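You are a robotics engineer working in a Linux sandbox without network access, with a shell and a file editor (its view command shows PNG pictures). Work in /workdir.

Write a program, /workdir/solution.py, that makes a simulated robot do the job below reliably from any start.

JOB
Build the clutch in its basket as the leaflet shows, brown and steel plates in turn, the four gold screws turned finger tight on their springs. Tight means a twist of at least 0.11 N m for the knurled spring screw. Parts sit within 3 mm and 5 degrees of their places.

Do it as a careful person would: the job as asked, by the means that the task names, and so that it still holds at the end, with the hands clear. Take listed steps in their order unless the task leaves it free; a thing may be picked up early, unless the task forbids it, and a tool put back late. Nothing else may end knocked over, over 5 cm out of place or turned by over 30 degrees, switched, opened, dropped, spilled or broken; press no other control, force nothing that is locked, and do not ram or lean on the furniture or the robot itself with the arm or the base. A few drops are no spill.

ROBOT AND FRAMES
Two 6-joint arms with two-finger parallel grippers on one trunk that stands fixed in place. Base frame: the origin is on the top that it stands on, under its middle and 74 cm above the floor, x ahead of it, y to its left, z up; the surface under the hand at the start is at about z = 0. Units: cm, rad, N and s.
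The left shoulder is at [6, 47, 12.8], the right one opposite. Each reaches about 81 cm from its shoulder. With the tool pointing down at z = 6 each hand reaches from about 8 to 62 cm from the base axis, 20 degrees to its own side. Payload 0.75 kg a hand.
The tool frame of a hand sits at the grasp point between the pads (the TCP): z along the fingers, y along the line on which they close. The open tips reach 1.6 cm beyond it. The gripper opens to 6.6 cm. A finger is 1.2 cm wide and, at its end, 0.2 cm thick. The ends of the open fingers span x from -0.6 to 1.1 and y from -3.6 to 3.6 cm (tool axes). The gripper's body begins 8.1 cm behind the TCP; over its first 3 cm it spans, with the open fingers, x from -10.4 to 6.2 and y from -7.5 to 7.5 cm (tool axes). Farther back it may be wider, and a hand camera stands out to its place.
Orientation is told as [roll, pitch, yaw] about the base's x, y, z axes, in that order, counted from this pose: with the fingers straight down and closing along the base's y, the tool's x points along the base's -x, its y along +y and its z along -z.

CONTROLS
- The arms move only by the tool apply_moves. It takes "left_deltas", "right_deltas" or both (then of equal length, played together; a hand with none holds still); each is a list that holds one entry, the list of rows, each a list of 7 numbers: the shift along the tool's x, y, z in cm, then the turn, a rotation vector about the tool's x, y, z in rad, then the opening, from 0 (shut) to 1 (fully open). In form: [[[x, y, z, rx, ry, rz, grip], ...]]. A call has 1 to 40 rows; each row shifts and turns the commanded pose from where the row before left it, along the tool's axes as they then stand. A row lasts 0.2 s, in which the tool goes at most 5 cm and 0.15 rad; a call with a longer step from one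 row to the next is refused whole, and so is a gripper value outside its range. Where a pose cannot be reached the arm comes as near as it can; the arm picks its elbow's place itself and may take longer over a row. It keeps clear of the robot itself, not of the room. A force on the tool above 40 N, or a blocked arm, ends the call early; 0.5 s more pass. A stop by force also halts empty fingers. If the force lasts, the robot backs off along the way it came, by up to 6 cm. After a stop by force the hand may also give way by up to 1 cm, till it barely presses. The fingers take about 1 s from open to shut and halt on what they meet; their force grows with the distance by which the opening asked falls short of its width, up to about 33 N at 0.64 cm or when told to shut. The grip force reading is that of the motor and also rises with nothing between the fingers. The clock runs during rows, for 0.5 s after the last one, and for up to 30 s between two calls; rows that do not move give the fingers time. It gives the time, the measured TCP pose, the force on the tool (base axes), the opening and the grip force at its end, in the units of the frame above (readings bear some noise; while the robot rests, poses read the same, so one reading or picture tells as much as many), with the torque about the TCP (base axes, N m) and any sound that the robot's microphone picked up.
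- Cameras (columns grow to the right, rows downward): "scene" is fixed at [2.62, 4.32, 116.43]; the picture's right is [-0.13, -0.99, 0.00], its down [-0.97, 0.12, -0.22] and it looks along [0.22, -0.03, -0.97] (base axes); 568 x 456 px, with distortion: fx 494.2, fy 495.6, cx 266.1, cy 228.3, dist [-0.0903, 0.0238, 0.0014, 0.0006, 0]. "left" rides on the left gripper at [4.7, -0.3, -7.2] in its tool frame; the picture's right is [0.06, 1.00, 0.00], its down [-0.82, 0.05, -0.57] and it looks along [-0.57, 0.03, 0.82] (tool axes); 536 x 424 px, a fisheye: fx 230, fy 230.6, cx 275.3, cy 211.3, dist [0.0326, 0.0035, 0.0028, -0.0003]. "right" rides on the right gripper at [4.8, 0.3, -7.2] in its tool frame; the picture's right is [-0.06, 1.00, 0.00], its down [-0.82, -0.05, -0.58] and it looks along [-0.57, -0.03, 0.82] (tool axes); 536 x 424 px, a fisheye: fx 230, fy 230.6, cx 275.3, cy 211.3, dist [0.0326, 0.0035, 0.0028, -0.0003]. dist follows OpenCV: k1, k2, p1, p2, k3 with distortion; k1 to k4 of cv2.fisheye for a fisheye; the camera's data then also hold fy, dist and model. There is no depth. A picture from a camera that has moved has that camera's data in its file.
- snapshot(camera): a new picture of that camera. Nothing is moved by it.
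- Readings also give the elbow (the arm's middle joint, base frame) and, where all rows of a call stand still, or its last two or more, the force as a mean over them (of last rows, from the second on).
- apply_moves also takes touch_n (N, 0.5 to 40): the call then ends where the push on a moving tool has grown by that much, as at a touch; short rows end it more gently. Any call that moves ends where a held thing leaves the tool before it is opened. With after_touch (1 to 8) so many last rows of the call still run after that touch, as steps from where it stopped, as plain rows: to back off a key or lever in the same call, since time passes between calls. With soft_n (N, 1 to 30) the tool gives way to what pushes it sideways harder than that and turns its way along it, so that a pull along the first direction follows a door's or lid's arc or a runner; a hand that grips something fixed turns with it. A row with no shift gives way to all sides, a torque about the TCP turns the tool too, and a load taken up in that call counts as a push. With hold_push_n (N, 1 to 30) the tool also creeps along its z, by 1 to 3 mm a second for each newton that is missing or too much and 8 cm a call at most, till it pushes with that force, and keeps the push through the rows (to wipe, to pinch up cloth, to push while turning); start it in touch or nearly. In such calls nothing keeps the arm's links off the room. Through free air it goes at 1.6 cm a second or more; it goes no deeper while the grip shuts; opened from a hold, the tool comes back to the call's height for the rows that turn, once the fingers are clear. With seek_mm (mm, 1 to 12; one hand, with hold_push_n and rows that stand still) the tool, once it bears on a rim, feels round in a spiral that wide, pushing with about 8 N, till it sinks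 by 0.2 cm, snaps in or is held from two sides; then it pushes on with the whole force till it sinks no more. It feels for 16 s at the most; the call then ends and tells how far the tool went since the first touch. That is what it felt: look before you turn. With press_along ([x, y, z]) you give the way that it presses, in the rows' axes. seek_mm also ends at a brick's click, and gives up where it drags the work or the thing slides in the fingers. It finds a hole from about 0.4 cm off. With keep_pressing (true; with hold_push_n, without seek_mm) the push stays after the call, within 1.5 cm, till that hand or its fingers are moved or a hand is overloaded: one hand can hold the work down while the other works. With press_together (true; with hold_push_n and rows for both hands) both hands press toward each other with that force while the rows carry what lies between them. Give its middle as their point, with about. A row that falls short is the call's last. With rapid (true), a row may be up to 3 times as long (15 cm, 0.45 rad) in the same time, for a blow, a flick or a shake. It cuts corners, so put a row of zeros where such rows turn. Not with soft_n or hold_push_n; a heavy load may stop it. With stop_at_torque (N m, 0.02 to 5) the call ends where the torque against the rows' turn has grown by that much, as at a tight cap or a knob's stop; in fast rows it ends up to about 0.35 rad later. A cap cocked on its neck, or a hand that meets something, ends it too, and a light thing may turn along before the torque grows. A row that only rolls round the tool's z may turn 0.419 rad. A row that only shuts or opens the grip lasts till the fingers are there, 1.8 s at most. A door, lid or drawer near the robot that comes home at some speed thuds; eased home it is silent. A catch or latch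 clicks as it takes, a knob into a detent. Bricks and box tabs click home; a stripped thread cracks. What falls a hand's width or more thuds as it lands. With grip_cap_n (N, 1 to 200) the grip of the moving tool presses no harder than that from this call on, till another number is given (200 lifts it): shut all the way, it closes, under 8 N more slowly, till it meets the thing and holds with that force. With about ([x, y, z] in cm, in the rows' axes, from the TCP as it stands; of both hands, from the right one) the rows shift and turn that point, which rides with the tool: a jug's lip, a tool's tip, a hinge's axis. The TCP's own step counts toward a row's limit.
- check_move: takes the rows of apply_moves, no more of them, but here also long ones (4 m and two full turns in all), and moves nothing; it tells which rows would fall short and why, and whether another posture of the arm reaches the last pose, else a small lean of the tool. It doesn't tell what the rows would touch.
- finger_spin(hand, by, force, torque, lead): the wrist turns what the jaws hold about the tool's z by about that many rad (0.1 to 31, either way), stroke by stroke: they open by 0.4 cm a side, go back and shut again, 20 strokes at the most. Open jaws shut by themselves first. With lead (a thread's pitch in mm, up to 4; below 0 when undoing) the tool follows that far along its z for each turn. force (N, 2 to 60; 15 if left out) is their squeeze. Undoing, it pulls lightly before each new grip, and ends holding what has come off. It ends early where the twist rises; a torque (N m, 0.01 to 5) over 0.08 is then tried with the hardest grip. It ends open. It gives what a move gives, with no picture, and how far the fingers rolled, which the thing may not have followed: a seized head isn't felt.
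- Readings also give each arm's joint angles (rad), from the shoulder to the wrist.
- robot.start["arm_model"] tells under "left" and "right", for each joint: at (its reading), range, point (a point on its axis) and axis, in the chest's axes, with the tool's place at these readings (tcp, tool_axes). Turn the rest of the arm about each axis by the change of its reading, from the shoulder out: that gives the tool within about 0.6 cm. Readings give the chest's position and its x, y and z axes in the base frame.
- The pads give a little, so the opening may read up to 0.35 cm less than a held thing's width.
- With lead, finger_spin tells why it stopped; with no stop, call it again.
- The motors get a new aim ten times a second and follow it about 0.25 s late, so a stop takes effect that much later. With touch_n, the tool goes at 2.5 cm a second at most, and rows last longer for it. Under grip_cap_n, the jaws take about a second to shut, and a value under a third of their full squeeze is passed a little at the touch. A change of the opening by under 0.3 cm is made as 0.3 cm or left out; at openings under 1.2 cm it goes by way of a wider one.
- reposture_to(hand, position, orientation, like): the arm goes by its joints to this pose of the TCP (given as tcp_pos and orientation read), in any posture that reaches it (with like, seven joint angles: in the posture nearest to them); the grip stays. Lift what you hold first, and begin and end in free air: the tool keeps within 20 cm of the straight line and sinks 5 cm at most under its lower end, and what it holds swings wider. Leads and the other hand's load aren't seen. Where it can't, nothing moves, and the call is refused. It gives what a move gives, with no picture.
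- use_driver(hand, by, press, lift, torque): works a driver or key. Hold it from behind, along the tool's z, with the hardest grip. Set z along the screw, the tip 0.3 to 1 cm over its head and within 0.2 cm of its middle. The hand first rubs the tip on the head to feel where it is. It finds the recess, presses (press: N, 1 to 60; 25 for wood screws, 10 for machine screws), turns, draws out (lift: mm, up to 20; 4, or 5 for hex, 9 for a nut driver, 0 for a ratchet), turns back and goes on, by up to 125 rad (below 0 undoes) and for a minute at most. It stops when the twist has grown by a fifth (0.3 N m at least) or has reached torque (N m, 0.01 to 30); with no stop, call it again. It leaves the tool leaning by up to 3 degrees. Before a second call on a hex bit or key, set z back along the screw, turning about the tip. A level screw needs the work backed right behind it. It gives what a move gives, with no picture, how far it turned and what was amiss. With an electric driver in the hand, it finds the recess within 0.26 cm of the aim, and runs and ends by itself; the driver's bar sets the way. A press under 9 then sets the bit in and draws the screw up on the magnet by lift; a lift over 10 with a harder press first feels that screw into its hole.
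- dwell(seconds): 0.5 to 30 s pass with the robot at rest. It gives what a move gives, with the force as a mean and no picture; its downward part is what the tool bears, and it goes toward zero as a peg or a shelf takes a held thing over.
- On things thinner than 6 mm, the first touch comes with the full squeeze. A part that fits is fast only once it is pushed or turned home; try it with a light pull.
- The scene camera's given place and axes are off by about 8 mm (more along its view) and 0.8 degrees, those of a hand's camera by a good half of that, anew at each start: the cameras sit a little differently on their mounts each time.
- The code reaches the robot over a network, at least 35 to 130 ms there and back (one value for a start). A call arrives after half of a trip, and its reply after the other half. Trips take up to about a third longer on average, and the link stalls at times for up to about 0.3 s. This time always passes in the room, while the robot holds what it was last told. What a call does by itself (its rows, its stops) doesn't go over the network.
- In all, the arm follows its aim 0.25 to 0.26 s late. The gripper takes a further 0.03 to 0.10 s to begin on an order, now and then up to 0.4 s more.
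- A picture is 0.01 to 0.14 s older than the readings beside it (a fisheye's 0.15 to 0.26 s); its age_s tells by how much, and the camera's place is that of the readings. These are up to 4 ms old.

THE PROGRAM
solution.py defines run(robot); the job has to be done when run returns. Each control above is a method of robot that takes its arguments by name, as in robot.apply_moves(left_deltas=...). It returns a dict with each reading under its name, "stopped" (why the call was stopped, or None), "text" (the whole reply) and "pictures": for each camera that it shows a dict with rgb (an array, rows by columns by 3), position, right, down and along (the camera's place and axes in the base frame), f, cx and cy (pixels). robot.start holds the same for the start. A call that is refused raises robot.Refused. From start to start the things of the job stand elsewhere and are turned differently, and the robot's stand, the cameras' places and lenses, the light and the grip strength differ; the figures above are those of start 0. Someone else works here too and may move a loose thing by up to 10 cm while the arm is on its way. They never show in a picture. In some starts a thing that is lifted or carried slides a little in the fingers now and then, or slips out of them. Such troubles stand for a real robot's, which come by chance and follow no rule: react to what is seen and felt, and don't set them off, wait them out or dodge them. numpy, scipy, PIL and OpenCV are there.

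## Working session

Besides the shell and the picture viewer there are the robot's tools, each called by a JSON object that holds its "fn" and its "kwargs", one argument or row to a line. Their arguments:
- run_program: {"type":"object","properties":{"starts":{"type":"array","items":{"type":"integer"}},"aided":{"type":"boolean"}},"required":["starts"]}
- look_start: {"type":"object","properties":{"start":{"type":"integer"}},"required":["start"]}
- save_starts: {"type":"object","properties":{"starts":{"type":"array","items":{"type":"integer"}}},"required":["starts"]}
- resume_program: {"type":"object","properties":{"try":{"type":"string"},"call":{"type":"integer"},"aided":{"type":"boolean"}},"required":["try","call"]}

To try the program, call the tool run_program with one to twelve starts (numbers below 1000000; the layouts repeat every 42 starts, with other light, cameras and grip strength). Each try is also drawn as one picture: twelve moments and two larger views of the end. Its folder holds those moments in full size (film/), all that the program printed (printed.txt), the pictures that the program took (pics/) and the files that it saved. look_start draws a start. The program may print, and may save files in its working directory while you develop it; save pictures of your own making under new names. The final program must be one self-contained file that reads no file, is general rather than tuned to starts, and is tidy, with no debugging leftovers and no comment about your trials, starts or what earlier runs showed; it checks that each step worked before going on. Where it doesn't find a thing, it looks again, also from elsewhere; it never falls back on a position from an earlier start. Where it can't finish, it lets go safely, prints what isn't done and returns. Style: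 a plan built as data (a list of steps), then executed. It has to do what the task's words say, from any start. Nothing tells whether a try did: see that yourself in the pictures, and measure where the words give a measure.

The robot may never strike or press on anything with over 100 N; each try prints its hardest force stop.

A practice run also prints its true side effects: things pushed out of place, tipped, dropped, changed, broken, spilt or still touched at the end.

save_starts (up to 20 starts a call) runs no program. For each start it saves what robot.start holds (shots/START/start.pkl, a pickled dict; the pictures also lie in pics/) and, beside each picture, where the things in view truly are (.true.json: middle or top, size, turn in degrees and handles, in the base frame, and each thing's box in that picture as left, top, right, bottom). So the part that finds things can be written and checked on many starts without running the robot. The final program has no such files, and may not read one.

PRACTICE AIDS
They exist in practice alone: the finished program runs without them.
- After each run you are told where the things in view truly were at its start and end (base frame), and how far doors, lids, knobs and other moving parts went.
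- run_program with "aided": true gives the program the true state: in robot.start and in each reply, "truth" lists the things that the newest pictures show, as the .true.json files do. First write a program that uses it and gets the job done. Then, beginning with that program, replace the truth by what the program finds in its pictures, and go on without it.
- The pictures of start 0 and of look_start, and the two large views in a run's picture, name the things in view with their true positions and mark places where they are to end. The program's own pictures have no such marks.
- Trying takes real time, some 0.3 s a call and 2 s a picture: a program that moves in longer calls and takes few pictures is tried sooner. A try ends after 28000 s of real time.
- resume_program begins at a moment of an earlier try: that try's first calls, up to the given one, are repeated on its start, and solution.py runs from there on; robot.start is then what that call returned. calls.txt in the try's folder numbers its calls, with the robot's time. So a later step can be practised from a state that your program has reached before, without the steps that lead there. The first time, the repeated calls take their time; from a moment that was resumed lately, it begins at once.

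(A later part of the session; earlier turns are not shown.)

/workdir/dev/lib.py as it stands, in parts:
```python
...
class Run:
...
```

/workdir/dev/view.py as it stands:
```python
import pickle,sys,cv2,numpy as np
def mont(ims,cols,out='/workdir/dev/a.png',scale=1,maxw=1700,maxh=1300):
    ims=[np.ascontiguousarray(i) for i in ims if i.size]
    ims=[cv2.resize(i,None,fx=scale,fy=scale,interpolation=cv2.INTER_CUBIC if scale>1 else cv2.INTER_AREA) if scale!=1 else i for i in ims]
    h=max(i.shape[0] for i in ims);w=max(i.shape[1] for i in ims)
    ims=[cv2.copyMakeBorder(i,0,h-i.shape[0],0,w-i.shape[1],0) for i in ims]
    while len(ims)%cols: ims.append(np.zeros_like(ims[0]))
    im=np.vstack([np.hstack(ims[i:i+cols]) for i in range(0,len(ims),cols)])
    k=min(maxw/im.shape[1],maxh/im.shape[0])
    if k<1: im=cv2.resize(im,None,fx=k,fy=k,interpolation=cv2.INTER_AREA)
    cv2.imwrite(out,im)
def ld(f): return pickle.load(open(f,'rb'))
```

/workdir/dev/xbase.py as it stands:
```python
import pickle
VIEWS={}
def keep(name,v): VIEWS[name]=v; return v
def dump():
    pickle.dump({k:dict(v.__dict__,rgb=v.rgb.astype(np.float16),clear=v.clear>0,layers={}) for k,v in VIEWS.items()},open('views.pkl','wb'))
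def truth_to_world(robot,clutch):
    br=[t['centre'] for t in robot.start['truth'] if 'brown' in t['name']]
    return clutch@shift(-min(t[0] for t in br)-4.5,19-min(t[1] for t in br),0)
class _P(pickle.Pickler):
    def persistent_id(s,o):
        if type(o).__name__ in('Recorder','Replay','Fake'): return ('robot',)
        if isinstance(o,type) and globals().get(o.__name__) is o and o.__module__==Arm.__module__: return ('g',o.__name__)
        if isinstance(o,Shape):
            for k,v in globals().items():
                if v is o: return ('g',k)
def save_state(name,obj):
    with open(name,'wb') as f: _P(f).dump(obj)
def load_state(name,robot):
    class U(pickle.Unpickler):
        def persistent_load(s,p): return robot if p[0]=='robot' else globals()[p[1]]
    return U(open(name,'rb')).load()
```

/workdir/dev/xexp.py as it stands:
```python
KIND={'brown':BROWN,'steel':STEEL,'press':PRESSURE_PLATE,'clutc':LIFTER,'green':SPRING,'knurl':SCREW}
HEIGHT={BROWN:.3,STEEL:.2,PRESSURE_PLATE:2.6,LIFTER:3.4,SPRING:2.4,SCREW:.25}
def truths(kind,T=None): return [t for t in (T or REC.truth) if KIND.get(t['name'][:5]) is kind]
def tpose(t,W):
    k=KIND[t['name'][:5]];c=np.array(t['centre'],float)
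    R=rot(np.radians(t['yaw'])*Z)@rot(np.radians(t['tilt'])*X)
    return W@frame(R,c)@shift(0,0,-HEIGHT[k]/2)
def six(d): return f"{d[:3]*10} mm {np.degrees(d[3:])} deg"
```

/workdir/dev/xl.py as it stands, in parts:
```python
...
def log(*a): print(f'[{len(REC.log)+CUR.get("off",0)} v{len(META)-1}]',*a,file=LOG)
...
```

```bash
cd /workdir/dev; ls ../runs/005_start0/ | head -60; ls ../runs/005_start0/pics | tail -8; python - <<'EOF'
from lib import *
fs=sorted(glob.glob('/workdir/runs/005_start0/leaf*.pkl'))
ims=[]
for f in fs:
    d=ld(f); print(f,type(d),list(d.keys())[:12] if isinstance(d,dict) else len(d))
EOF
```

```text
calls.txt
film
film.png
l0.pkl
l1.pkl
l2.pkl
l3.pkl
l4.pkl
l5.pkl
leaf0.pkl
leaf1.pkl
leaf2.pkl
leaf3.pkl
leaf4.pkl
leaf5.pkl
pics
printed.txt
r0.pkl
r1.pkl
r10.pkl
r11.pkl
r12.pkl
r13.pkl
r14.pkl
r15.pkl
r16.pkl
r17.pkl
r18.pkl
r19.pkl
r2.pkl
r3.pkl
r4.pkl
r5.pkl
r6.pkl
r7.pkl
r8.pkl
r9.pkl
solution.py
068_left.json
068_left.png
071_left.json
071_left.png
073_left.json
073_left.png
076_left.json
076_left.png
/workdir/runs/005_start0/leaf0.pkl <class 'dict'> ['position', 'right', 'down', 'along', 'f', 'cx', 'cy', 'fy', 'dist', 'model', 'age_s', 'rgb']
/workdir/runs/005_start0/leaf1.pkl <class 'dict'> ['position', 'right', 'down', 'along', 'f', 'cx', 'cy', 'fy', 'dist', 'model', 'age_s', 'rgb']
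/workdir/runs/005_start0/leaf2.pkl <class 'dict'> ['position', 'right', 'down', 'along', 'f', 'cx', 'cy', 'fy', 'dist', 'model', 'age_s', 'rgb']
/workdir/runs/005_start0/leaf3.pkl <class 'dict'> ['position', 'right', 'down', 'along', 'f', 'cx', 'cy', 'fy', 'dist', 'model', 'age_s', 'rgb']
/workdir/runs/005_start0/leaf4.pkl <class 'dict'> ['position', 'right', 'down', 'along', 'f', 'cx', 'cy', 'fy', 'dist', 'model', 'age_s', 'rgb']
/workdir/runs/005_start0/leaf5.pkl <class 'dict'> ['position', 'right', 'down', 'along', 'f', 'cx', 'cy', 'fy', 'dist', 'model', 'age_s', 'rgb']
```

```bash
cd /workdir/dev; python - <<'EOF'
from lib import *
fs=sorted(glob.glob('/workdir/runs/005_start0/leaf*.pkl'))
ims=[cv2.resize(np.ascontiguousarray(ld(f)['rgb'][::-1,::-1,::-1]),None,fx=1.2,fy=1.2,interpolation=cv2.INTER_CUBIC) for f in fs]
cv2.imwrite('a.png',np.vstack([np.hstack(ims[:3]),np.hstack(ims[3:6])]))
EOF
```

```text
(no output)
```

View /workdir/dev/a.png

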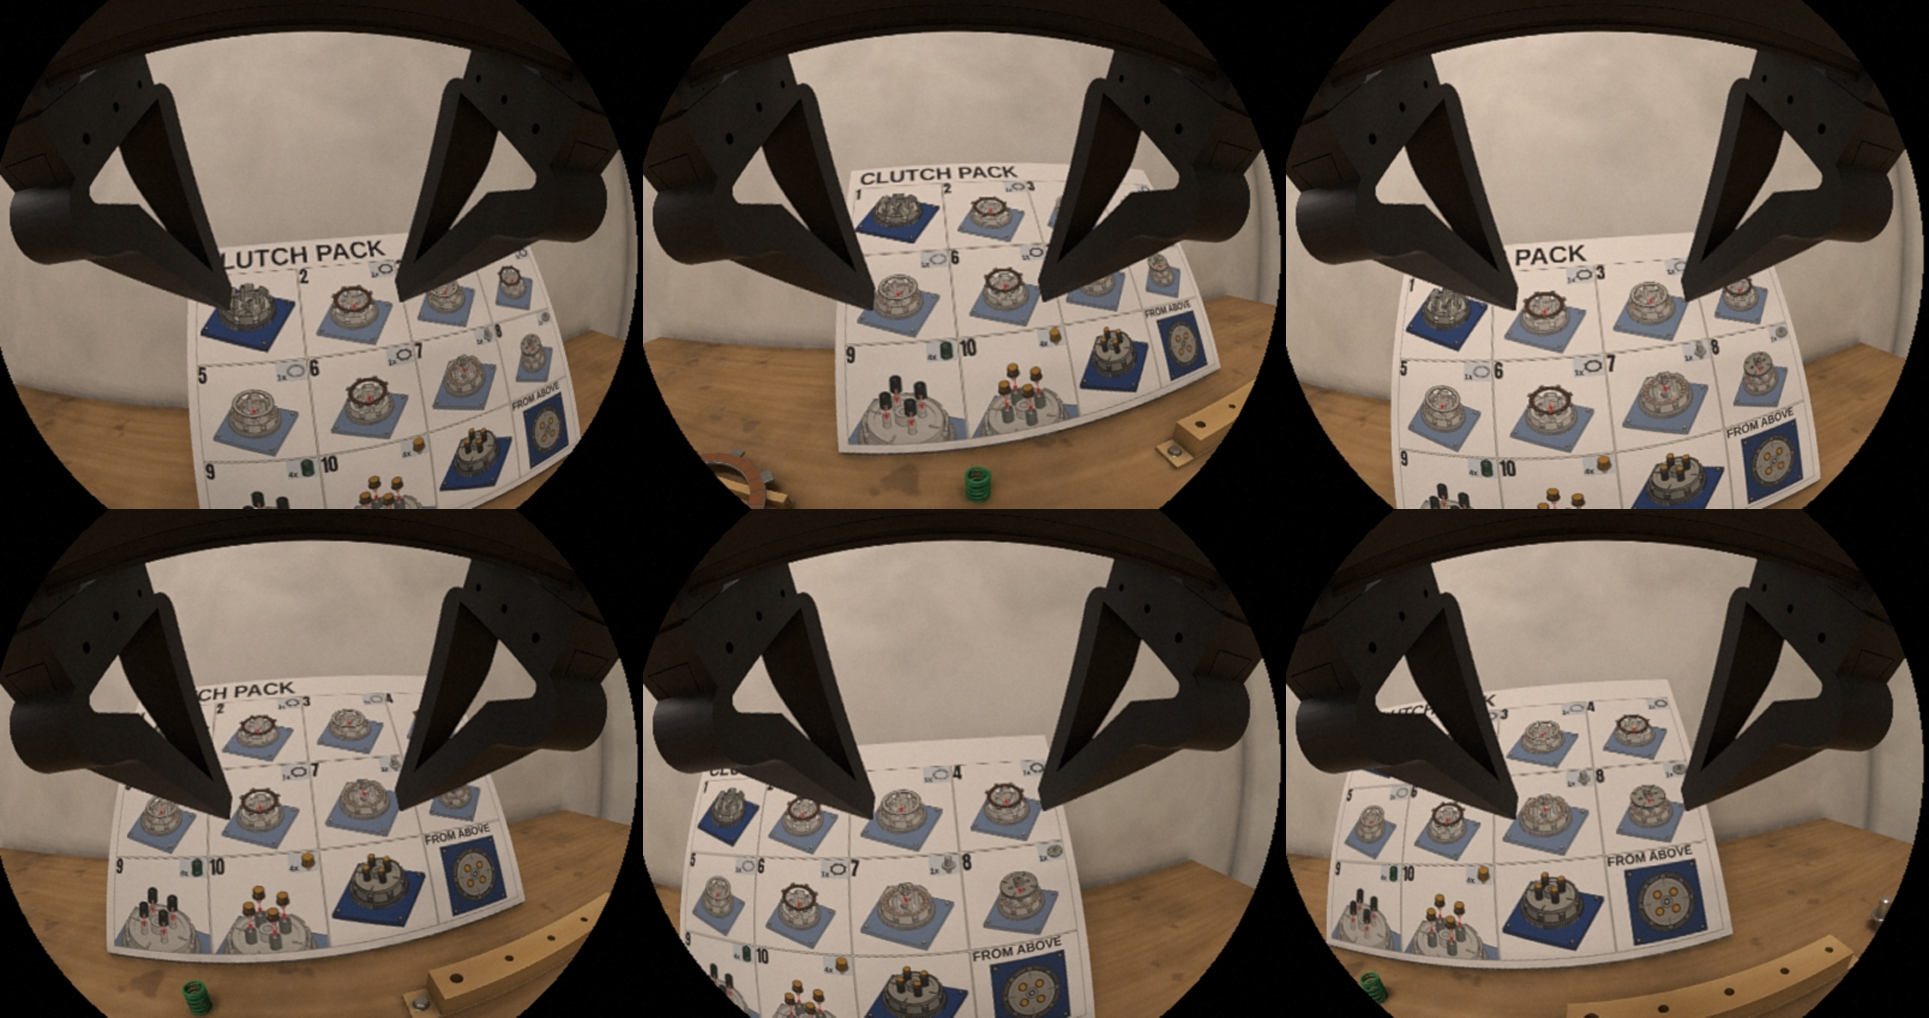

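{"fn": "run_program", "kwargs": {
  "starts": [32,34,36,38,39,41],
  "aided": true
}}

```text
start 32: the program ran to its end; ended at 2290 s after 1315 calls; force stops 0; side effects: none; picture: runs/035_start32/film.png
truly, at the start (base frame, cm): brown friction plate middle [23.5, 14.0, 1.5], turned -90.0 degrees; steel clutch plate middle [12.5, -23.6, 0.1], turned -89.0 degrees; brown friction plate middle [23.5, 30.0, 1.5], turned -90.0 degrees; steel clutch plate middle [23.5, -40.0, 1.4], turned -90.0 degrees; brown friction plate middle [39.5, 14.0, 1.5], turned -90.0 degrees; clutch lifter middle [47.6, 1.7, 1.7], turned -32.0 degrees; pressure plate middle [45.7, 31.0, 1.3], turned -65.0 degrees; green clutch spring middle [53.6, -41.9, 1.2], turned -82.0 degrees; green clutch spring middle [47.2, -2.9, 1.2], turned 7.0 degrees; green clutch spring middle [34.2, -18.3, 1.2], turned 14.0 degrees; green clutch spring middle [47.4, -12.9, 1.2], turned 153.0 degrees; knurled spring screw middle [34.9, -51.0, 1.2], turned -165.0 degrees; knurled spring screw middle [38.0, -42.0, 1.2], turned 77.0 degrees; knurled spring screw middle [51.2, -27.3, 1.2], turned 83.0 degrees; knurled spring screw middle [22.1, -39.3, 1.3], turned -43.0 degrees; leaflet middle [61.7, -2.1, 13.3], turned -88.0 degrees
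truly, at the end (base frame, cm): brown friction plate middle [28.0, -5.0, 4.8], turned -90.0 degrees; brown friction plate middle [27.9, -4.9, 5.8], turned -180.0 degrees; brown friction plate middle [28.0, -5.0, 5.3], turned -90.0 degrees; clutch lifter middle [28.0, -5.0, 6.3], turned -33.0 degrees; pressure plate middle [28.0, -5.0, 7.2], turned -90.0 degrees; green clutch spring middle [29.9, -7.0, 8.0], turned -11.0 degrees; green clutch spring middle [26.0, -3.0, 8.0], turned 76.0 degrees; green clutch spring middle [29.9, -3.1, 8.0], turned 27.0 degrees; green clutch spring middle [26.0, -6.9, 8.0], turned 165.0 degrees; knurled spring screw middle [29.9, -6.9, 9.4], turned 2.0 degrees; knurled spring screw middle [26.1, -6.9, 9.4], turned -176.0 degrees; knurled spring screw middle [29.9, -3.1, 9.4], turned 86.0 degrees; knurled spring screw middle [26.1, -3.1, 9.4], turned -163.0 degrees
pressure plate: the pressure plate is not where it was
pressure plate: the pressure plate is not where it was
screw 1: the screw has swung in the fingers
t 2289.4 MB 549
calls 1315 pics 225 cpu 123

start 34: the program ran to its end; ended at 2055 s after 1216 calls; force stops 0; side effects: none; picture: runs/035_start34/film.png
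truly, at the start (base frame, cm): brown friction plate middle [23.5, 24.0, 1.5], turned -90.0 degrees; steel clutch plate middle [21.4, -15.1, 1.4], turned -91.0 degrees; brown friction plate middle [23.5, 40.0, 1.5], turned -90.0 degrees; steel clutch plate middle [24.0, -30.1, 1.4], turned -89.0 degrees; brown friction plate middle [39.5, 24.0, 1.5], turned -90.0 degrees; clutch lifter middle [41.5, 5.2, 1.7], turned 126.0 degrees; pressure plate middle [47.1, 40.4, 1.3], turned -162.0 degrees; green clutch spring middle [33.6, -8.3, 1.2], turned 3.0 degrees; green clutch spring middle [40.8, -6.2, 1.2], turned 148.0 degrees; green clutch spring middle [54.1, -28.7, 1.2], turned 100.0 degrees; green clutch spring middle [35.5, -16.1, 1.2], turned 113.0 degrees; knurled spring screw middle [50.4, 5.3, 1.2], turned -18.0 degrees; knurled spring screw middle [37.6, -39.1, 1.2], turned -33.0 degrees; knurled spring screw middle [32.8, -27.0, 1.2], turned 140.0 degrees; knurled spring screw middle [35.8, -19.8, 1.2], turned 174.0 degrees; leaflet middle [62.8, 3.4, 13.3], turned -91.0 degrees
truly, at the end (base frame, cm): brown friction plate middle [28.0, 5.0, 4.8], turned 180.0 degrees; brown friction plate middle [28.0, 5.0, 5.8], turned 180.0 degrees; brown friction plate middle [28.0, 5.0, 5.3], turned 180.0 degrees; clutch lifter middle [28.0, 5.0, 6.3], turned 123.0 degrees; pressure plate middle [28.0, 5.0, 7.2], turned 90.0 degrees; green clutch spring middle [29.9, 7.0, 8.0], turned 24.0 degrees; green clutch spring middle [29.9, 3.0, 8.0], turned -169.0 degrees; green clutch spring middle [26.1, 3.1, 8.0], turned 105.0 degrees; knurled spring screw middle [29.9, 6.9, 9.4], turned -75.0 degrees; knurled spring screw middle [29.9, 3.1, 9.4], turned -1.0 degrees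; knurled spring screw middle [26.1, 3.1, 9.4], turned 176.0 degrees; knurled spring screw middle [26.1, 6.9, 9.4], turned 109.0 degrees
t 2054.9 MB 548
calls 1216 pics 212 cpu 99

start 36: the program ran to its end; ended at 2227 s after 1248 calls; force stops 0; side effects: none; picture: runs/035_start36/film.png
truly, at the start (base frame, cm): brown friction plate middle [23.5, 19.0, 1.5], turned -90.0 degrees; steel clutch plate middle [23.3, -20.8, 1.4], turned -76.0 degrees; brown friction plate middle [23.5, 35.0, 1.5], turned -90.0 degrees; steel clutch plate middle [25.3, -36.1, 1.4], turned -90.0 degrees; brown friction plate middle [39.5, 19.0, 1.5], turned -90.0 degrees; clutch lifter middle [45.9, -1.5, 1.7], turned -131.0 degrees; pressure plate middle [44.8, 44.6, 1.3], turned 13.0 degrees; green clutch spring middle [46.3, 4.7, 1.2], turned 69.0 degrees; green clutch spring middle [36.4, -43.2, 1.2], turned -74.0 degrees; green clutch spring middle [12.1, -32.1, 1.2], turned -162.0 degrees; green clutch spring middle [36.0, -31.9, 1.2], turned 148.0 degrees; knurled spring screw middle [45.9, -12.1, 1.2], turned 8.0 degrees; knurled spring screw middle [40.4, -2.4, 1.2], turned 57.0 degrees; knurled spring screw middle [35.3, -18.4, 1.2], turned 160.0 degrees; knurled spring screw middle [48.5, -33.4, 1.2], turned 44.0 degrees; leaflet middle [62.8, 4.7, 13.3], turned -91.0 degrees
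truly, at the end (base frame, cm): brown friction plate middle [28.0, 0.0, 4.8], turned -180.0 degrees; brown friction plate middle [28.0, 0.1, 5.8], turned -180.0 degrees; brown friction plate middle [28.0, 0.0, 5.3], turned 179.0 degrees; clutch lifter middle [28.0, 0.0, 6.3], turned -80.0 degrees; pressure plate middle [28.0, 0.0, 7.2], turned -90.0 degrees; green clutch spring middle [29.8, 2.0, 8.0], turned 7.0 degrees; green clutch spring middle [29.9, -1.9, 8.0], turned 23.0 degrees; green clutch spring middle [26.0, -1.9, 8.0], turned 138.0 degrees; knurled spring screw middle [26.1, -1.9, 9.4], turned -63.0 degrees; knurled spring screw middle [29.9, 1.9, 9.4], turned -31.0 degrees; knurled spring screw middle [26.1, 1.9, 9.4], turned -124.0 degrees; knurled spring screw middle [29.9, -1.9, 9.4], turned -155.0 degrees
screw 3: the fingers missed the screw
t 2226.9 MB 547
calls 1248 pics 202 cpu 95

start 38: the program ran to its end; ended at 2027 s after 1141 calls; force stops 0; side effects: none; picture: runs/035_start38/film.png
truly, at the start (base frame, cm): brown friction plate middle [23.5, 24.0, 1.5], turned -90.0 degrees; steel clutch plate middle [29.6, -13.0, 0.9], turned -86.0 degrees; brown friction plate middle [23.5, 40.0, 1.5], turned -90.0 degrees; steel clutch plate middle [23.7, -33.5, 1.4], turned -86.0 degrees; brown friction plate middle [39.5, 24.0, 1.5], turned -90.0 degrees; clutch lifter middle [48.8, 2.0, 1.7], turned 110.0 degrees; pressure plate middle [54.7, 41.0, 1.3], turned -82.0 degrees; green clutch spring middle [12.3, -15.1, 1.2], turned -134.0 degrees; green clutch spring middle [8.4, -32.2, 1.2], turned -8.0 degrees; green clutch spring middle [53.4, -36.0, 1.2], turned 110.0 degrees; green clutch spring middle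 [36.4, -30.8, 1.2], turned 83.0 degrees; knurled spring screw middle [34.7, -18.8, 1.0], turned 9.0 degrees; knurled spring screw middle [34.1, -8.0, 1.0], turned 125.0 degrees; knurled spring screw middle [34.3, -38.1, 1.2], turned -98.0 degrees; knurled spring screw middle [51.5, -23.2, 1.2], turned -34.0 degrees; leaflet middle [62.3, 4.6, 13.3], turned -91.0 degrees
truly, at the end (base frame, cm): brown friction plate middle [28.0, 5.0, 4.8], turned -180.0 degrees; brown friction plate middle [28.0, 5.0, 5.8], turned 180.0 degrees; brown friction plate middle [28.1, 5.0, 5.3], turned 180.0 degrees; clutch lifter middle [28.0, 5.0, 6.3], turned 63.0 degrees; pressure plate middle [28.0, 5.0, 7.2], turned 180.0 degrees; green clutch spring middle [29.9, 6.9, 8.0], turned -132.0 degrees; green clutch spring middle [26.1, 3.2, 8.0], turned 114.0 degrees; green clutch spring middle [29.8, 3.1, 8.0], turned -161.0 degrees; knurled spring screw middle [29.9, 6.9, 9.4], turned -140.0 degrees; knurled spring screw middle [26.1, 6.9, 9.4], turned 73.0 degrees; knurled spring screw middle [29.9, 3.1, 9.4], turned 73.0 degrees; knurled spring screw middle [26.1, 3.1, 9.4], turned -81.0 degrees
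t 2027.4 MB 549
calls 1141 pics 200 cpu 98

start 39: the program ran to its end; ended at 2177 s after 1291 calls; force stops 0; side effects: none; picture: runs/035_start39/film.png
truly, at the start (base frame, cm): brown friction plate middle [28.5, 24.0, 1.5], turned -90.0 degrees; steel clutch plate middle [21.1, -14.0, 0.8], turned -90.0 degrees; brown friction plate middle [28.5, 40.0, 1.5], turned -90.0 degrees; steel clutch plate middle [31.7, -30.4, 1.4], turned -90.0 degrees; brown friction plate middle [44.5, 24.0, 1.5], turned -90.0 degrees; clutch lifter middle [17.9, 7.0, 1.7], turned 179.0 degrees; pressure plate middle [43.7, 48.4, 1.3], turned 88.0 degrees; green clutch spring middle [59.6, -30.7, 1.2], turned -136.0 degrees; green clutch spring middle [40.7, -33.4, 1.2], turned 60.0 degrees; green clutch spring middle [41.7, -13.2, 1.2], turned -148.0 degrees; green clutch spring middle [36.9, -12.5, 1.2], turned -123.0 degrees; knurled spring screw middle [47.0, 6.6, 1.2], turned -34.0 degrees; knurled spring screw middle [37.7, -33.5, 1.2], turned 34.0 degrees; knurled spring screw middle [14.9, -20.2, 1.2], turned -123.0 degrees; knurled spring screw middle [19.9, -32.4, 1.2], turned 83.0 degrees; leaflet middle [65.0, -0.6, 13.3], turned -86.0 degrees
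truly, at the end (base frame, cm): brown friction plate middle [33.0, 5.0, 4.8], turned -180.0 degrees; brown friction plate middle [33.0, 5.0, 5.8], turned 180.0 degrees; brown friction plate middle [33.0, 5.1, 5.3], turned -180.0 degrees; clutch lifter middle [33.0, 5.0, 6.3], turned -147.0 degrees; pressure plate middle [32.9, 5.0, 7.2], turned 0.0 degrees; green clutch spring middle [34.9, 3.1, 8.0], turned -50.0 degrees; green clutch spring middle [31.1, 3.1, 8.0], turned 104.0 degrees; green clutch spring middle [31.1, 6.9, 8.0], turned -85.0 degrees; green clutch spring middle [34.9, 6.9, 8.0], turned -149.0 degrees; knurled spring screw middle [34.9, 6.9, 9.4], turned 93.0 degrees; knurled spring screw middle [31.1, 3.1, 9.4], turned 95.0 degrees; knurled spring screw middle [31.1, 6.9, 9.4], turned 130.0 degrees; knurled spring screw middle [34.9, 3.1, 9.4], turned 93.0 degrees
first brown plate: the left arm was stopped: stopped in row 13 (left hand): the held thing left the tool; the commanded pose is now the measured one
first steel plate: the steel plate is not where it was
second steel plate: the steel plate is not where it was
t 2176.6 MB 546
calls 1291 pics 217 cpu 119

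start 41: the program ran to its end; ended at 2235 s after 1303 calls; force stops 0; side effects: none; picture: runs/035_start41/film.png
truly, at the start (base frame, cm): brown friction plate middle [23.5, 24.0, 1.5], turned -90.0 degrees; steel clutch plate middle [23.5, -14.0, 1.4], turned -90.0 degrees; brown friction plate middle [23.5, 40.0, 1.5], turned -90.0 degrees; steel clutch plate middle [23.5, -30.0, 1.4], turned -90.0 degrees; brown friction plate middle [39.5, 24.0, 1.5], turned -90.0 degrees; clutch lifter middle [9.7, 0.7, 1.7], turned -54.0 degrees; pressure plate middle [55.9, 38.8, 1.3], turned 103.0 degrees; green clutch spring middle [36.6, -22.2, 1.2], turned -107.0 degrees; green clutch spring middle [40.0, -5.8, 1.2], turned 26.0 degrees; green clutch spring middle [33.5, -34.1, 1.2], turned 178.0 degrees; green clutch spring middle [31.8, -24.6, 1.2], turned 13.0 degrees; knurled spring screw middle [22.3, -6.1, 0.9], turned -94.0 degrees; knurled spring screw middle [48.3, -9.1, 1.2], turned -68.0 degrees; knurled spring screw middle [25.3, -39.9, 1.0], turned 96.0 degrees; knurled spring screw middle [27.7, -7.9, 1.4], turned 139.0 degrees; leaflet middle [61.3, 6.6, 13.3], turned -90.0 degrees
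truly, at the end (base frame, cm): brown friction plate middle [28.0, 5.0, 5.8], turned 180.0 degrees; brown friction plate middle [28.0, 5.0, 5.3], turned 180.0 degrees; clutch lifter middle [28.0, 5.0, 6.3], turned -70.0 degrees; pressure plate middle [28.0, 5.0, 7.2], turned 0.0 degrees; green clutch spring middle [29.9, 6.9, 8.0], turned 40.0 degrees; green clutch spring middle [29.9, 3.1, 8.0], turned -108.0 degrees; green clutch spring middle [26.0, 3.1, 8.0], turned 26.0 degrees; knurled spring screw middle [29.9, 6.9, 9.4], turned 64.0 degrees; knurled spring screw middle [26.1, 3.1, 9.4], turned 103.0 degrees; knurled spring screw middle [29.9, 3.1, 9.4], turned -35.0 degrees; knurled spring screw middle [26.1, 6.9, 9.4], turned -88.0 degrees
t 2235.0 MB 547
calls 1303 pics 229 cpu 126
```

```bash
cd /workdir/runs; echo == 32; grep -n -B7 -A10 "TROUBLE the screw has swung" 035_start32/log.txt | cut -c1-200; echo == 36; grep -n -B5 -A8 "TROUBLE the fingers missed" 035_start36/log.txt | cut -c1-200; echo == 39; grep -n -B2 -A6 "TROUBLE the steel plate is not" 035_start39/log.txt | cut -c1-220
```

```text
== 32
251-[654 v160] PICK screw right [ 52.6 -27.2   0.9] slope 0.01 upper False table False open 2.2
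252-[658 v161] spot (0.1 0.6 0.2 mm|0.4 0.6 0.0) 0.93 0.91 n76 truth err [1.4 0.9 1.6] tilt 180/180 yaw 83
253-[665 v161] grasp right w 0.4 of 0.58 miss (-1.7 1.5 -2.2 mm|-0.3 -0.1 0.1)
254-[667 v162] hold (-4.0 0.1 -2.7 mm|-0.2 26.1 0.1) w 0.4 [162] max 0.68 n62 truth err [ 3.4  1.2 -2.6] tilt 179/154 yaw 76
255-[667 v162] HAND OVER at [40. 10. 17.] axis [0.4 0.9 0. ]
256-[669 v163] hold (1.4 -0.0 1.6 mm|-0.4 -4.5 -0.3) w 0.4 [162] max 0.76 n41 truth err [2.  4.7 2.6] tilt 107/93 yaw 148
257-[675 v164] spot (2.0 -2.0 -5.3 mm|-0.1 21.2 -0.4) [26] max 0.83 n69 truth err [-0.2 -0.3 -0.3] tilt 107/107 yaw 148
258:[675 v164] TROUBLE the screw has swung in the fingers in ['advance', 'pass_on', 'g', 'hand_over', 'take_from'] [26] max 0.83 n69
259-[679 v164] HAND OVER at [20. 10. 24.] axis [-0.7  0.7  0. ]
260-[682 v165] hold (2.9 -0.3 0.9 mm|0.2 -2.4 -0.2) w 0.4 [162] max 0.73 n64 truth err [-0.8  1.7  0.7] tilt 90/88 yaw 45
261-[688 v166] spot (1.4 -0.5 -1.8 mm|-0.2 -3.9 0.1) [26] max 0.90 n73 truth err [-0.4 -1.4  0.2] tilt 90/91 yaw 45
262-[690 v167] spot (-0.3 -0.1 -0.1 mm|-0.4 0.1 -0.0) 0.87 0.87 n62 truth err [-0.2 -1.5 -0.1] tilt 90/90 yaw 45
263-[694 v167] grasp left w 1.45 of 1.62 miss (1.4 -0.1 0.2 mm|-0.2 0.2 0.1)
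264-[701 v168] hold (0.0 -0.1 -0.1 mm|-0.4 2.2 0.1) w 1.45 [9] max 0.89 n55 truth err [-0.1 -0.5 -1.4] tilt 90/88 yaw 45
265-[701 v168] INSERT left slope 0.08
266-[703 v169] hold (-0.4 0.2 0.3 mm|-1.2 0.0 0.0) w 1.45 [9] max 0.78 n55 truth err [-0.7 -0.8  0.3] tilt 1/1 yaw 119
267-[703 v169]  clutch (-0.0 -0.6 -0.4 mm|-0.1 0.1 0.0) 0.87 n169 part at (-2.1 1.5 124.6 mm|0.7 1.0 -0.1)
268-[704 v169] anchor left True moved [-0.4  0.  -2. ]
== 36
328-[928 v172] ===== screw 3 t 1595.8 cpu 77
329-[936 v174] locate screw [ 46.3 -11.9   0.8] score 0.96 truth err [0.  0.8 1.1] tilt 180/179 yaw 8
330-[936 v174] route 8.2 hand_to_hand
331-[936 v174] PICK screw right [ 46.3 -11.9   0.8] slope 0.01 upper False table False open 2.2
332-[940 v175] spot (0.1 -0.4 -0.4 mm|0.2 0.5 0.0) 0.86 0.87 n77 truth err [-0.1  0.4  1.4] tilt 180/179 yaw 8
333:[949 v175] TROUBLE the fingers missed the screw in ['fetch', 'g', 'pick', 'g', 'grasp'] 0.86 0.87 n77
334-[959 v177] locate screw [ 46.3 -11.8   0.8] score 0.96 truth err [0.1 0.4 1.2] tilt 180/180 yaw 11
335-[959 v177] route 8.3 hand_to_hand
336-[959 v177] PICK screw right [ 46.3 -11.8   0.8] slope 0.01 upper False table False open 2.2
337-[963 v178] spot (0.1 -0.3 -0.6 mm|-0.1 0.3 0.0) 0.83 0.79 n77 truth err [0.  0.1 1.7] tilt 180/180 yaw 11
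338-[972 v178] grasp right w 0.39 of 0.58 miss (-0.1 0.2 0.0 mm|-0.0 0.7 0.2)
339-[974 v179] hold (1.0 -0.1 -1.1 mm|-0.8 -1.2 0.0) w 0.39 [9] max 0.78 n60 truth err [0.5 1.2 0.6] tilt 180/178 yaw 11
340-[974 v179] HAND OVER at [40.  0. 17.] axis [0. 1. 0.]
341-[976 v180] hold (-0.3 0.1 0.5 mm|0.4 0.0 -0.0) w 0.39 [9] max 0.70 n60 truth err [1.2 0.5 1.8] tilt 89/90 yaw -1
== 39
22-[167 v51] route 2.7 direct
23-[167 v51] PICK steel plate left [ 21.1 -14.3   0.8] slope 0.26 upper True table False open 2.8
24:[173 v52] TROUBLE the steel plate is not where it was in ['fetch', 'g', 'pick', 'g', 'spot'] 0.21 0.20 n107
25-[183 v54] locate steel plate [ 31.5 -31.    1.5] score 0.92 truth err [ 1.3 -0.3  1.1] tilt 13/14 yaw -90
26-[183 v54] route 2.9 direct
27-[183 v54] PICK steel plate right [ 31.5 -31.    1.5] slope 0.13 upper True table False open 2.8
28-[187 v55] spot (-0.9 -0.7 -1.1 mm|-0.3 0.2 0.1) 0.92 0.94 n112 truth err [ 2.1 -0.7 -0.2] tilt 13/14 yaw -90
29-[192 v55] grasp right w 1.08 of 1.17 miss (-0.1 1.1 0.2 mm|0.8 0.5 0.1)
30-[194 v56] hold (-0.1 -0.0 0.1 mm|-0.1 0.1 -1.3) w 1.08 [9] max 0.81 n77 truth err [ 1.8 -0.7  0.3] tilt 14/14 yaw -91
--
68-[257 v72] ===== second steel plate t 424.2 cpu 41
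69-[264 v74] locate steel plate [ 20.9 -14.5   0.9] score 0.07 truth err [ 40.6 -29.7   8.2] tilt 0/10 yaw -100
70:[264 v74] TROUBLE the steel plate is not where it was in ['g', 'carry_out', 'advance', 'fetch', 'examine'] 0.86 0.86 0.60 0.56 0.46 n126
71-[288 v80] fallen steel plate 6 views score 0.86 [-16.1 -16.1   0.1] truth err [-0.3  0.5 -0.2] tilt 0/0 yaw -100
72-[294 v82] locate steel plate [ 16.8 -11.4   0.1] score 0.87 truth err [-0.5  1.4 -0.4] tilt 0/1 yaw -100
73-[294 v82] route 6.3 direct
74-[294 v82] PICK steel plate left [ 16.8 -11.4   0.1] slope 0.02 upper True table True open 2.8
75-[300 v83] spot (-2.7 0.1 -1.5 mm|0.6 -0.4 0.0) 0.81 0.85 n102 truth err [ 0.3 -1.2 -1.8] tilt 0/1 yaw -100
76-[308 v83] press (0.4 0.5 -0.2 mm|-0.1 0.1 -0.1) None
```

```bash
cd /workdir/runs; grep -h "TROUBLE" 03[45]_*/log.txt | grep -v "torque grew" | sed 's/^\[[^]]*\] //' | cut -c1-150 | sed 's/in row [0-9]*//' | sort | uniq -c | sort -rn; grep -c "lowered False" 03[45]_*/log.txt
```

```text
      1 TROUBLE the steel plate is not where it was in ['g', 'carry_out', 'advance', 'fetch', 'examine'] 0.86 0.86 0.60 0.56 0.46 n126
      1 TROUBLE the steel plate is not where it was in ['g', 'carry_out', 'advance', 'fetch', 'examine'] 0.26 0.20 n109
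      1 TROUBLE the steel plate is not where it was in ['fetch', 'g', 'pick', 'g', 'spot'] 0.26 0.20 n109
      1 TROUBLE the steel plate is not where it was in ['fetch', 'g', 'pick', 'g', 'spot'] 0.21 0.20 n107
      1 TROUBLE the spring is not where it was in ['g', 'carry_out', 'advance', 'fetch', 'examine'] 0.98 0.90 0.72 0.40 0.35 0.23 0.23 n51
      1 TROUBLE the spring is not where it was in ['fetch', 'g', 'pick', 'g', 'spot'] 0.05 0.05 n56
      1 TROUBLE the screw is not where it was in ['g', 'carry_out', 'advance', 'fetch', 'examine'] 0.18 0.24 n82
      1 TROUBLE the screw is not where it was in ['fetch', 'g', 'pick', 'g', 'spot'] 0.18 0.24 n82
      1 TROUBLE the screw has swung in the fingers in ['advance', 'pass_on', 'g', 'hand_over', 'take_from'] [26] max 0.83 n69
      1 TROUBLE the right arm was stopped: stopped  (right hand): the held thing left the tool; the commanded pose is now the measured one in ['rise',
      1 TROUBLE the pressure plate is not where it was in ['g', 'carry_out', 'advance', 'fetch', 'examine'] 0.08 0.08 n156
      1 TROUBLE the pressure plate is not where it was in ['fetch', 'g', 'pick', 'g', 'spot'] 0.08 0.08 n156
      1 TROUBLE the left arm was stopped: stopped  (left hand): the held thing left the tool; the commanded pose is now the measured one in ['rise', '
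      1 TROUBLE the left arm was stopped: stopped  (left hand): the held thing left the tool; the commanded pose is now the measured one in ['go', 'g
      1 TROUBLE the left arm was stopped: stopped  (left hand): the held thing left the tool; the commanded pose is now the measured one in ['g', 'ins
      1 TROUBLE the left arm was stopped: stopped  (left hand): the held thing left the tool; the commanded pose is now the measured one in ['g', 'in
      1 TROUBLE the fingers missed the screw in ['fetch', 'g', 'pick', 'g', 'grasp'] 0.86 0.87 n77
      1 TROUBLE the fingers missed the screw in ['fetch', 'g', 'pick', 'g', 'grasp'] 0.82 0.83 n83
      1 TROUBLE the fingers missed the screw in ['fetch', 'g', 'pick', 'g', 'grasp'] 0.76 0.64 n120
034_start24/log.txt:1
034_start25/log.txt:0
034_start26/log.txt:4
034_start27/log.txt:0
034_start28/log.txt:0
034_start31/log.txt:2
035_start32/log.txt:1
035_start34/log.txt:2
035_start36/log.txt:1
035_start38/log.txt:0
035_start39/log.txt:1
035_start41/log.txt:2
```

```bash
cd /workdir/runs; for f in 034_start26 034_start31 035_start41 035_start34; do echo == $f; grep -n -B4 -A0 "lowered False" $f/log.txt | cut -c1-170; grep -n "=====\|lowered False" $f/log.txt | grep -B1 "lowered False" | cut -c1-80 | grep =====; done
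```

```text
== 034_start26
142-[489 v123]  clutch (0.1 0.4 0.0 mm|0.1 0.1 -0.0) 0.90 n288 part at (0.1 0.1 61.5 mm|-0.3 -0.3 -0.0)
143-[493 v123] press (-5.2 -0.2 7.4 mm|0.2 -0.8 0.3) ): it sank and bears again, or is held fro
144-[494 v124] hold (0.2 -0.0 1.9 mm|0.2 -7.4 -0.0) w 1.05 [9] max 0.81 n79 truth err [ 1.8  2.  -0.6] tilt 13/7 yaw 171
145-[494 v124]  clutch (0.1 0.4 0.3 mm|0.0 0.0 0.0) 0.90 n283 part at (2.5 2.0 50.2 mm|-5.3 4.3 -0.3)
146:[494 v124] lowered False
--
153-[516 v128] hold (-0.3 -0.0 0.9 mm|0.4 1.1 -0.1) w 1.05 [9] max 0.82 n88 truth err [0.  0.2 0.5] tilt 0/1 yaw 171
154-[516 v128]  clutch (0.2 0.4 0.0 mm|0.0 -0.0 -0.0) 0.95 n267 part at (-0.0 0.1 62.4 mm|1.2 -0.4 -0.1)
155-[519 v129] hold (0.8 0.1 -0.5 mm|-0.7 2.5 0.1) w 1.05 [9] max 0.69 n88 truth err [1.1 1.2 0.4] tilt 0/3 yaw 172
156-[519 v129]  clutch (0.2 0.5 0.1 mm|0.1 -0.1 -0.0) 0.93 n242 part at (1.8 1.3 51.3 mm|1.8 -2.4 0.1)
157:[519 v129] lowered False
--
231-[703 v165]  clutch (0.1 0.2 -0.0 mm|-0.1 0.0 -0.0) 0.92 n209 part at (-0.0 0.4 96.0 mm|-0.7 0.2 -0.2)
232-[707 v165] press (3.4 1.2 22.2 mm|-0.5 -0.5 -0.4) ): it sank and bears again, or is held fro
233-[708 v166] hold (1.4 -0.4 6.1 mm|-0.7 -1.1 0.6) w 1.67 [162] max 0.56 n54 truth err [ 2.6  1.9 -2.8] tilt 0/1 yaw 6
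234-[708 v166]  clutch (0.2 0.2 0.0 mm|-0.1 0.0 0.0) 0.85 n193 part at (2.3 2.2 66.3 mm|-1.1 0.6 0.6)
235:[708 v166] lowered False
--
298-[873 v201] hold (-0.4 0.0 0.2 mm|0.3 1.2 0.1) w 1.67 [9] max 0.84 n44 truth err [-0.1  0.5 -0.4] tilt 0/2 yaw -1
299-[873 v201]  clutch (0.3 -0.0 -0.0 mm|0.1 0.1 0.0) 0.81 n253 part at (0.5 -1.6 94.7 mm|-1.2 -1.3 0.0)
300-[878 v202] hold (0.1 0.0 -0.1 mm|-0.1 -0.2 0.0) w 1.67 [9] max 0.84 n44 truth err [0.3 0.1 0.2] tilt 1/1 yaw -8
301-[878 v202]  clutch (0.3 0.0 -0.2 mm|-0.0 0.1 0.1) 0.78 n260 part at (0.0 -0.1 94.5 mm|-0.6 -0.9 -0.3)
302:[879 v202] lowered False
128:[454 v116] ===== lifter t 766.0 cpu 87
205:[638 v151] ===== spring 1 t 1021.5 cpu 98
287:[842 v195] ===== spring 4 t 1341.5 cpu 109
== 034_start31
121-[359 v96]  clutch (0.1 0.4 -0.2 mm|0.0 0.1 0.0) 0.92 n306 part at (3.3 2.0 60.6 mm|2.5 -2.9 0.1)
122-[367 v96] press (2.1 0.5 9.1 mm|1.1 -0.3 1.8) None
123-[368 v97] hold (0.6 -0.0 0.3 mm|-0.9 2.5 0.0) w 1.04 [9] max 0.65 n89 truth err [ 1.4  0.9 -0.9] tilt 2/3 yaw -29
124-[368 v97]  clutch (0.3 0.3 -0.4 mm|-0.0 0.0 -0.1) 0.89 n256 part at (2.0 1.7 45.5 mm|0.1 -3.2 -1.7)
125:[368 v97] lowered False
--
128-[374 v99] hold (0.0 0.0 -0.1 mm|-0.2 -0.3 0.0) w 1.04 [9] max 0.74 n89 truth err [ 0.6  0.1 -0.6] tilt 1/1 yaw -27
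129-[374 v99]  clutch (0.0 0.1 -0.3 mm|-0.0 -0.0 0.0) 0.90 n305 part at (0.5 -0.2 61.6 mm|-0.5 -0.0 0.1)
130-[377 v100] hold (0.5 0.0 0.9 mm|-0.0 5.0 -0.0) w 1.04 [9] max 0.67 n89 truth err [ 1.3  1.2 -0.6] tilt 0/4 yaw -27
131-[377 v100]  clutch (0.4 0.3 -0.3 mm|0.0 0.0 0.0) 0.92 n272 part at (1.7 1.7 51.7 mm|2.3 -2.8 0.1)
132:[377 v100] lowered False
100:[299 v85] ===== lifter t 472.6 cpu 45
== 035_start41
74-[267 v74] hold (0.0 0.1 0.1 mm|0.1 0.1 -0.1) w 1.05 [9] max 0.84 n68 truth err [ 0.3  0.6 -0.9] tilt 1/1 yaw 89
75-[267 v74]  clutch (0.4 0.8 -0.1 mm|0.1 -0.2 -0.0) 0.88 n180 part at (0.1 -0.0 72.2 mm|0.5 0.0 -0.2)
76-[268 v75] hold (-0.1 -0.0 -0.2 mm|-0.1 0.1 0.1) w 1.05 [9] max 0.84 n68 truth err [ 0.3  0.6 -1. ] tilt 1/1 yaw 89
77-[268 v75]  clutch (0.4 0.8 -0.0 mm|0.2 -0.2 0.0) 0.91 n180 part at (0.1 0.0 72.1 mm|0.5 -0.1 -0.1)
78:[268 v75] lowered False
--
81-[277 v77] hold (0.2 0.1 -0.7 mm|-0.2 -0.6 -0.1) w 1.05 [9] max 0.85 n68 truth err [ 0.2  1.1 -0.9] tilt 1/0 yaw 90
82-[277 v77]  clutch (0.2 0.8 -0.2 mm|0.1 -0.1 -0.1) 0.92 n177 part at (0.2 0.4 72.2 mm|0.1 -0.0 -0.1)
83-[278 v78] hold (-0.1 0.0 0.3 mm|0.1 0.4 -0.0) w 1.05 [9] max 0.82 n68 truth err [ 0.2  1.  -0.7] tilt 1/1 yaw 90
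84-[278 v78]  clutch (0.2 0.8 -0.2 mm|0.1 -0.1 -0.1) 0.90 n178 part at (0.2 0.3 72.5 mm|0.4 0.1 -0.0)
85:[278 v78] lowered False
59:[227 v66] ===== second steel plate t 373.8 cpu 37
== 035_start34
164-[457 v113] anchor right True moved [ 0.2 -0.1  2.2]
165-[457 v113] press (0.2 -1.1 4.3 mm|0.0 -1.7 0.0) ): it sank and bears again, or is held fro
166-[460 v114] hold (0.6 0.3 -0.8 mm|0.5 -6.8 -0.3) w 1.67 [9] max 0.75 n53 truth err [ 0.6  0.9 -0.8] tilt 15/6 yaw 23
167-[460 v114]  clutch (0.1 0.4 -0.5 mm|-0.2 -0.1 -0.0) 0.84 n199 part at (0.8 1.3 81.8 mm|-4.6 3.4 0.0)
168:[460 v114] lowered False
--
176-[476 v118] hold (0.0 -0.1 0.1 mm|-0.7 0.0 0.1) w 1.66 [9] max 0.77 n53 truth err [-0.8  0.2 -0.4] tilt 9/1 yaw 24
177-[476 v118]  clutch (-0.0 0.4 -0.4 mm|-0.2 -0.0 -0.0) 0.82 n211 part at (0.3 0.4 96.0 mm|-0.4 -0.3 -0.0)
178-[480 v119] hold (-0.1 -0.1 0.1 mm|0.3 2.5 -0.0) w 1.66 [9] max 0.70 n53 truth err [-1.   0.4  0.5] tilt 7/2 yaw 24
179-[480 v119]  clutch (0.0 0.2 -0.0 mm|-0.2 -0.0 0.0) 0.73 n204 part at (0.2 0.4 76.6 mm|2.4 -1.0 -0.1)
180:[480 v119] lowered False
148:[418 v106] ===== spring 1 t 665.2 cpu 53
```

```bash
cd /workdir/runs; sed -n 287,318p 034_start26/log.txt | cut -c1-190; cd ../dev; python - <<'EOF'
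from lib import *
r=Run('034_start26')
for i in range(868,882):
    n,a,rep=r.log[i][:3]
    s='left' if 'left_deltas' in a or a.get('hand')=='left' or a.get('camera')=='left' else 'right'
    d=a.get(s+'_deltas')
    print(i,n,s,{k:v for k,v in a.items() if 'deltas' not in k and k not in('like','position','orientation')},d and np.round(np.sum(d[0],0)[:6],2),rep.get(s+'_tcp_pos'),rep.get(s+'_force'),rep.get('stopped'))
EOF
```

```text
[842 v195] ===== spring 4 t 1341.5 cpu 109
[844 v195] anchor right True moved [-2.  -0.2 -1.4]
[849 v197] locate spring [  6.6 -31.4   1.3] score 0.92 truth err [ 0.6 -0.5  0.8] tilt 0/0 yaw 133
[849 v197] route 1.2 direct
[849 v197] PICK spring right [  6.6 -31.4   1.3] slope 0.30 upper True table False open 3.3
[853 v198] spot (-0.2 0.5 0.0 mm|-0.0 0.0 0.0) 0.93 0.89 n28 truth err [ 0.5 -0.1  0.9] tilt 0/0 yaw 133
[861 v198] grasp right w 1.67 of 1.7 miss (0.0 -0.3 -0.2 mm|0.3 0.3 0.1)
[863 v199] hold (0.2 0.0 -0.0 mm|-0.6 0.0 -0.2) w 1.67 [9] max 1.00 n44 truth err [0.5 0.8 1. ] tilt 0/0 yaw 133
[863 v199] INSERT right slope 0.31
[865 v200] hold (0.2 -0.2 -1.0 mm|-0.4 0.3 -0.1) w 1.67 [9] max 0.89 n44 truth err [-0.   0.1  0.1] tilt 0/1 yaw -1
[865 v200]  clutch (0.2 -0.0 -0.1 mm|-0.0 0.1 -0.0) 0.77 n261 part at (0.5 -1.9 109.2 mm|-0.5 0.2 -0.2)
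[873 v201] hold (-0.4 0.0 0.2 mm|0.3 1.2 0.1) w 1.67 [9] max 0.84 n44 truth err [-0.1  0.5 -0.4] tilt 0/2 yaw -1
[873 v201]  clutch (0.3 -0.0 -0.0 mm|0.1 0.1 0.0) 0.81 n253 part at (0.5 -1.6 94.7 mm|-1.2 -1.3 0.0)
[878 v202] hold (0.1 0.0 -0.1 mm|-0.1 -0.2 0.0) w 1.67 [9] max 0.84 n44 truth err [0.3 0.1 0.2] tilt 1/1 yaw -8
[878 v202]  clutch (0.3 0.0 -0.2 mm|-0.0 0.1 0.1) 0.78 n260 part at (0.0 -0.1 94.5 mm|-0.6 -0.9 -0.3)
[879 v202] lowered False
[882 v203] hold (0.1 -0.0 -0.2 mm|0.1 -0.3 -0.0) w 1.67 [9] max 0.84 n44 truth err [ 0.1  0.5 -0.7] tilt 0/1 yaw -8
[882 v203]  clutch (0.2 0.1 0.1 mm|0.1 0.1 0.1) 0.79 n260 part at (0.7 0.3 104.3 mm|-0.8 -0.6 -0.3)
[889 v204] hold (-0.2 -0.0 0.3 mm|0.2 0.6 0.0) w 1.67 [9] max 0.89 n44 truth err [ 0.6  0.2 -0.3] tilt 1/2 yaw -7
[889 v204]  clutch (0.3 -0.0 0.2 mm|0.1 0.1 -0.0) 0.79 n261 part at (-0.8 -0.9 94.6 mm|-1.6 -0.8 0.2)
[896 v205] hold (0.2 -0.0 -0.3 mm|-0.3 -0.3 -0.1) w 1.67 [9] max 0.86 n44 truth err [0.  0.5 0. ] tilt 2/1 yaw -8
[896 v205]  clutch (0.2 0.1 0.1 mm|0.0 0.2 0.1) 0.85 n259 part at (0.3 0.6 95.0 mm|0.5 0.3 -0.3)
[899 v206] hold (-0.0 0.1 0.0 mm|0.5 0.1 0.2) w 1.67 [9] max 0.89 n44 truth err [-0.1 -0.1 -0.6] tilt 2/1 yaw -8
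[899 v206]  clutch (0.3 -0.0 0.0 mm|0.0 0.1 0.0) 0.81 n256 part at (0.4 0.2 95.5 mm|0.8 -0.4 0.2)
[903 v207] hold (-0.3 -0.2 0.5 mm|-0.7 0.7 -0.3) w 1.67 [9] max 0.91 n28 truth err [-0.1 -0.4 -0. ] tilt 2/2 yaw -8
[903 v207]  clutch (0.4 -0.3 -0.1 mm|-0.0 0.0 0.0) 0.75 n251 part at (0.2 0.6 74.1 mm|-1.5 0.8 0.1)
[903 v207] lowered True
[909 v208]  clutch (0.3 0.0 -0.1 mm|0.1 -0.0 0.0) 0.77 n298
[909 v208] settled (-0.6 0.4 0.9 mm|0.6 0.6 -0.0) 1.00 1.00 1.00 1.00 1.00 0.59 0.52 n44 truth err [0.6 0.2 0.4] tilt 0/1 yaw -8
[909 v208] ===== screw 1 t 1446.7 cpu 111
[914 v210] locate screw [24.8 -6.   0.7] score 1.00 truth err [-0.4  1.1 -0.4] tilt 180/180 yaw -147
[914 v210] route 8.2 hand_to_hand
868 apply_moves right {} [ 0.12 -0.01  0.08  0.    0.01 -0.01] [30.31, 2.74, 11.97] [-7.3, -11.1, -1.9] None
869 apply_moves right {} [ 0.52  0.09 -1.64 -0.03  0.01 -0.01] [30.29, 2.86, 12.13] [6.0, 9.1, -1.5] None
870 apply_moves right {} [-0.04 -0.04 -0.25 -0.   -0.01  0.  ] [30.29, 2.86, 12.53] [7.3, 10.5, -1.1] None
871 apply_moves right {} [-0.52 -0.1   1.67  0.03 -0.01  0.01] [30.38, 2.67, 12.2] [-4.9, -9.6, -0.4] None
872 snapshot right {'camera': 'right'} None None None None
873 apply_moves right {} [ 0.62  0.14 -1.56 -0.03  0.02 -0.01] [30.26, 2.81, 12.26] [0.2, 0.1, -4.5] None
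874 apply_moves right {} [-0.33  0.06  0.72  0.01 -0.01 -0.01] [30.43, 2.96, 12.31] [5.0, 7.7, -0.5] None
875 apply_moves right {} [-0.   -0.18 -0.    0.01 -0.    0.01] [30.38, 2.89, 12.3] [7.2, 11.0, 1.5] None
876 apply_moves right {} [-0.01 -0.04 -0.    0.   -0.    0.  ] [30.33, 2.82, 12.17] [8.1, 12.6, 1.3] None
877 snapshot right {'camera': 'right'} None None None None
878 apply_moves right {} [-0.48  0.03  1.71  0.02 -0.01 -0.01] [30.35, 2.82, 11.57] [0.9, 0.9, 4.2] None
879 apply_moves right {} [ 0.24  0.1  -0.87 -0.02  0.    0.  ] [30.34, 2.84, 11.54] [2.0, 3.2, 1.6] None
880 apply_moves right {} [ 0.72  0.15 -2.36 -0.02  0.    0.  ] [30.41, 2.88, 13.2] [-2.2, -3.3, -4.7] None
881 snapshot right {'camera': 'right'} None None None None
```

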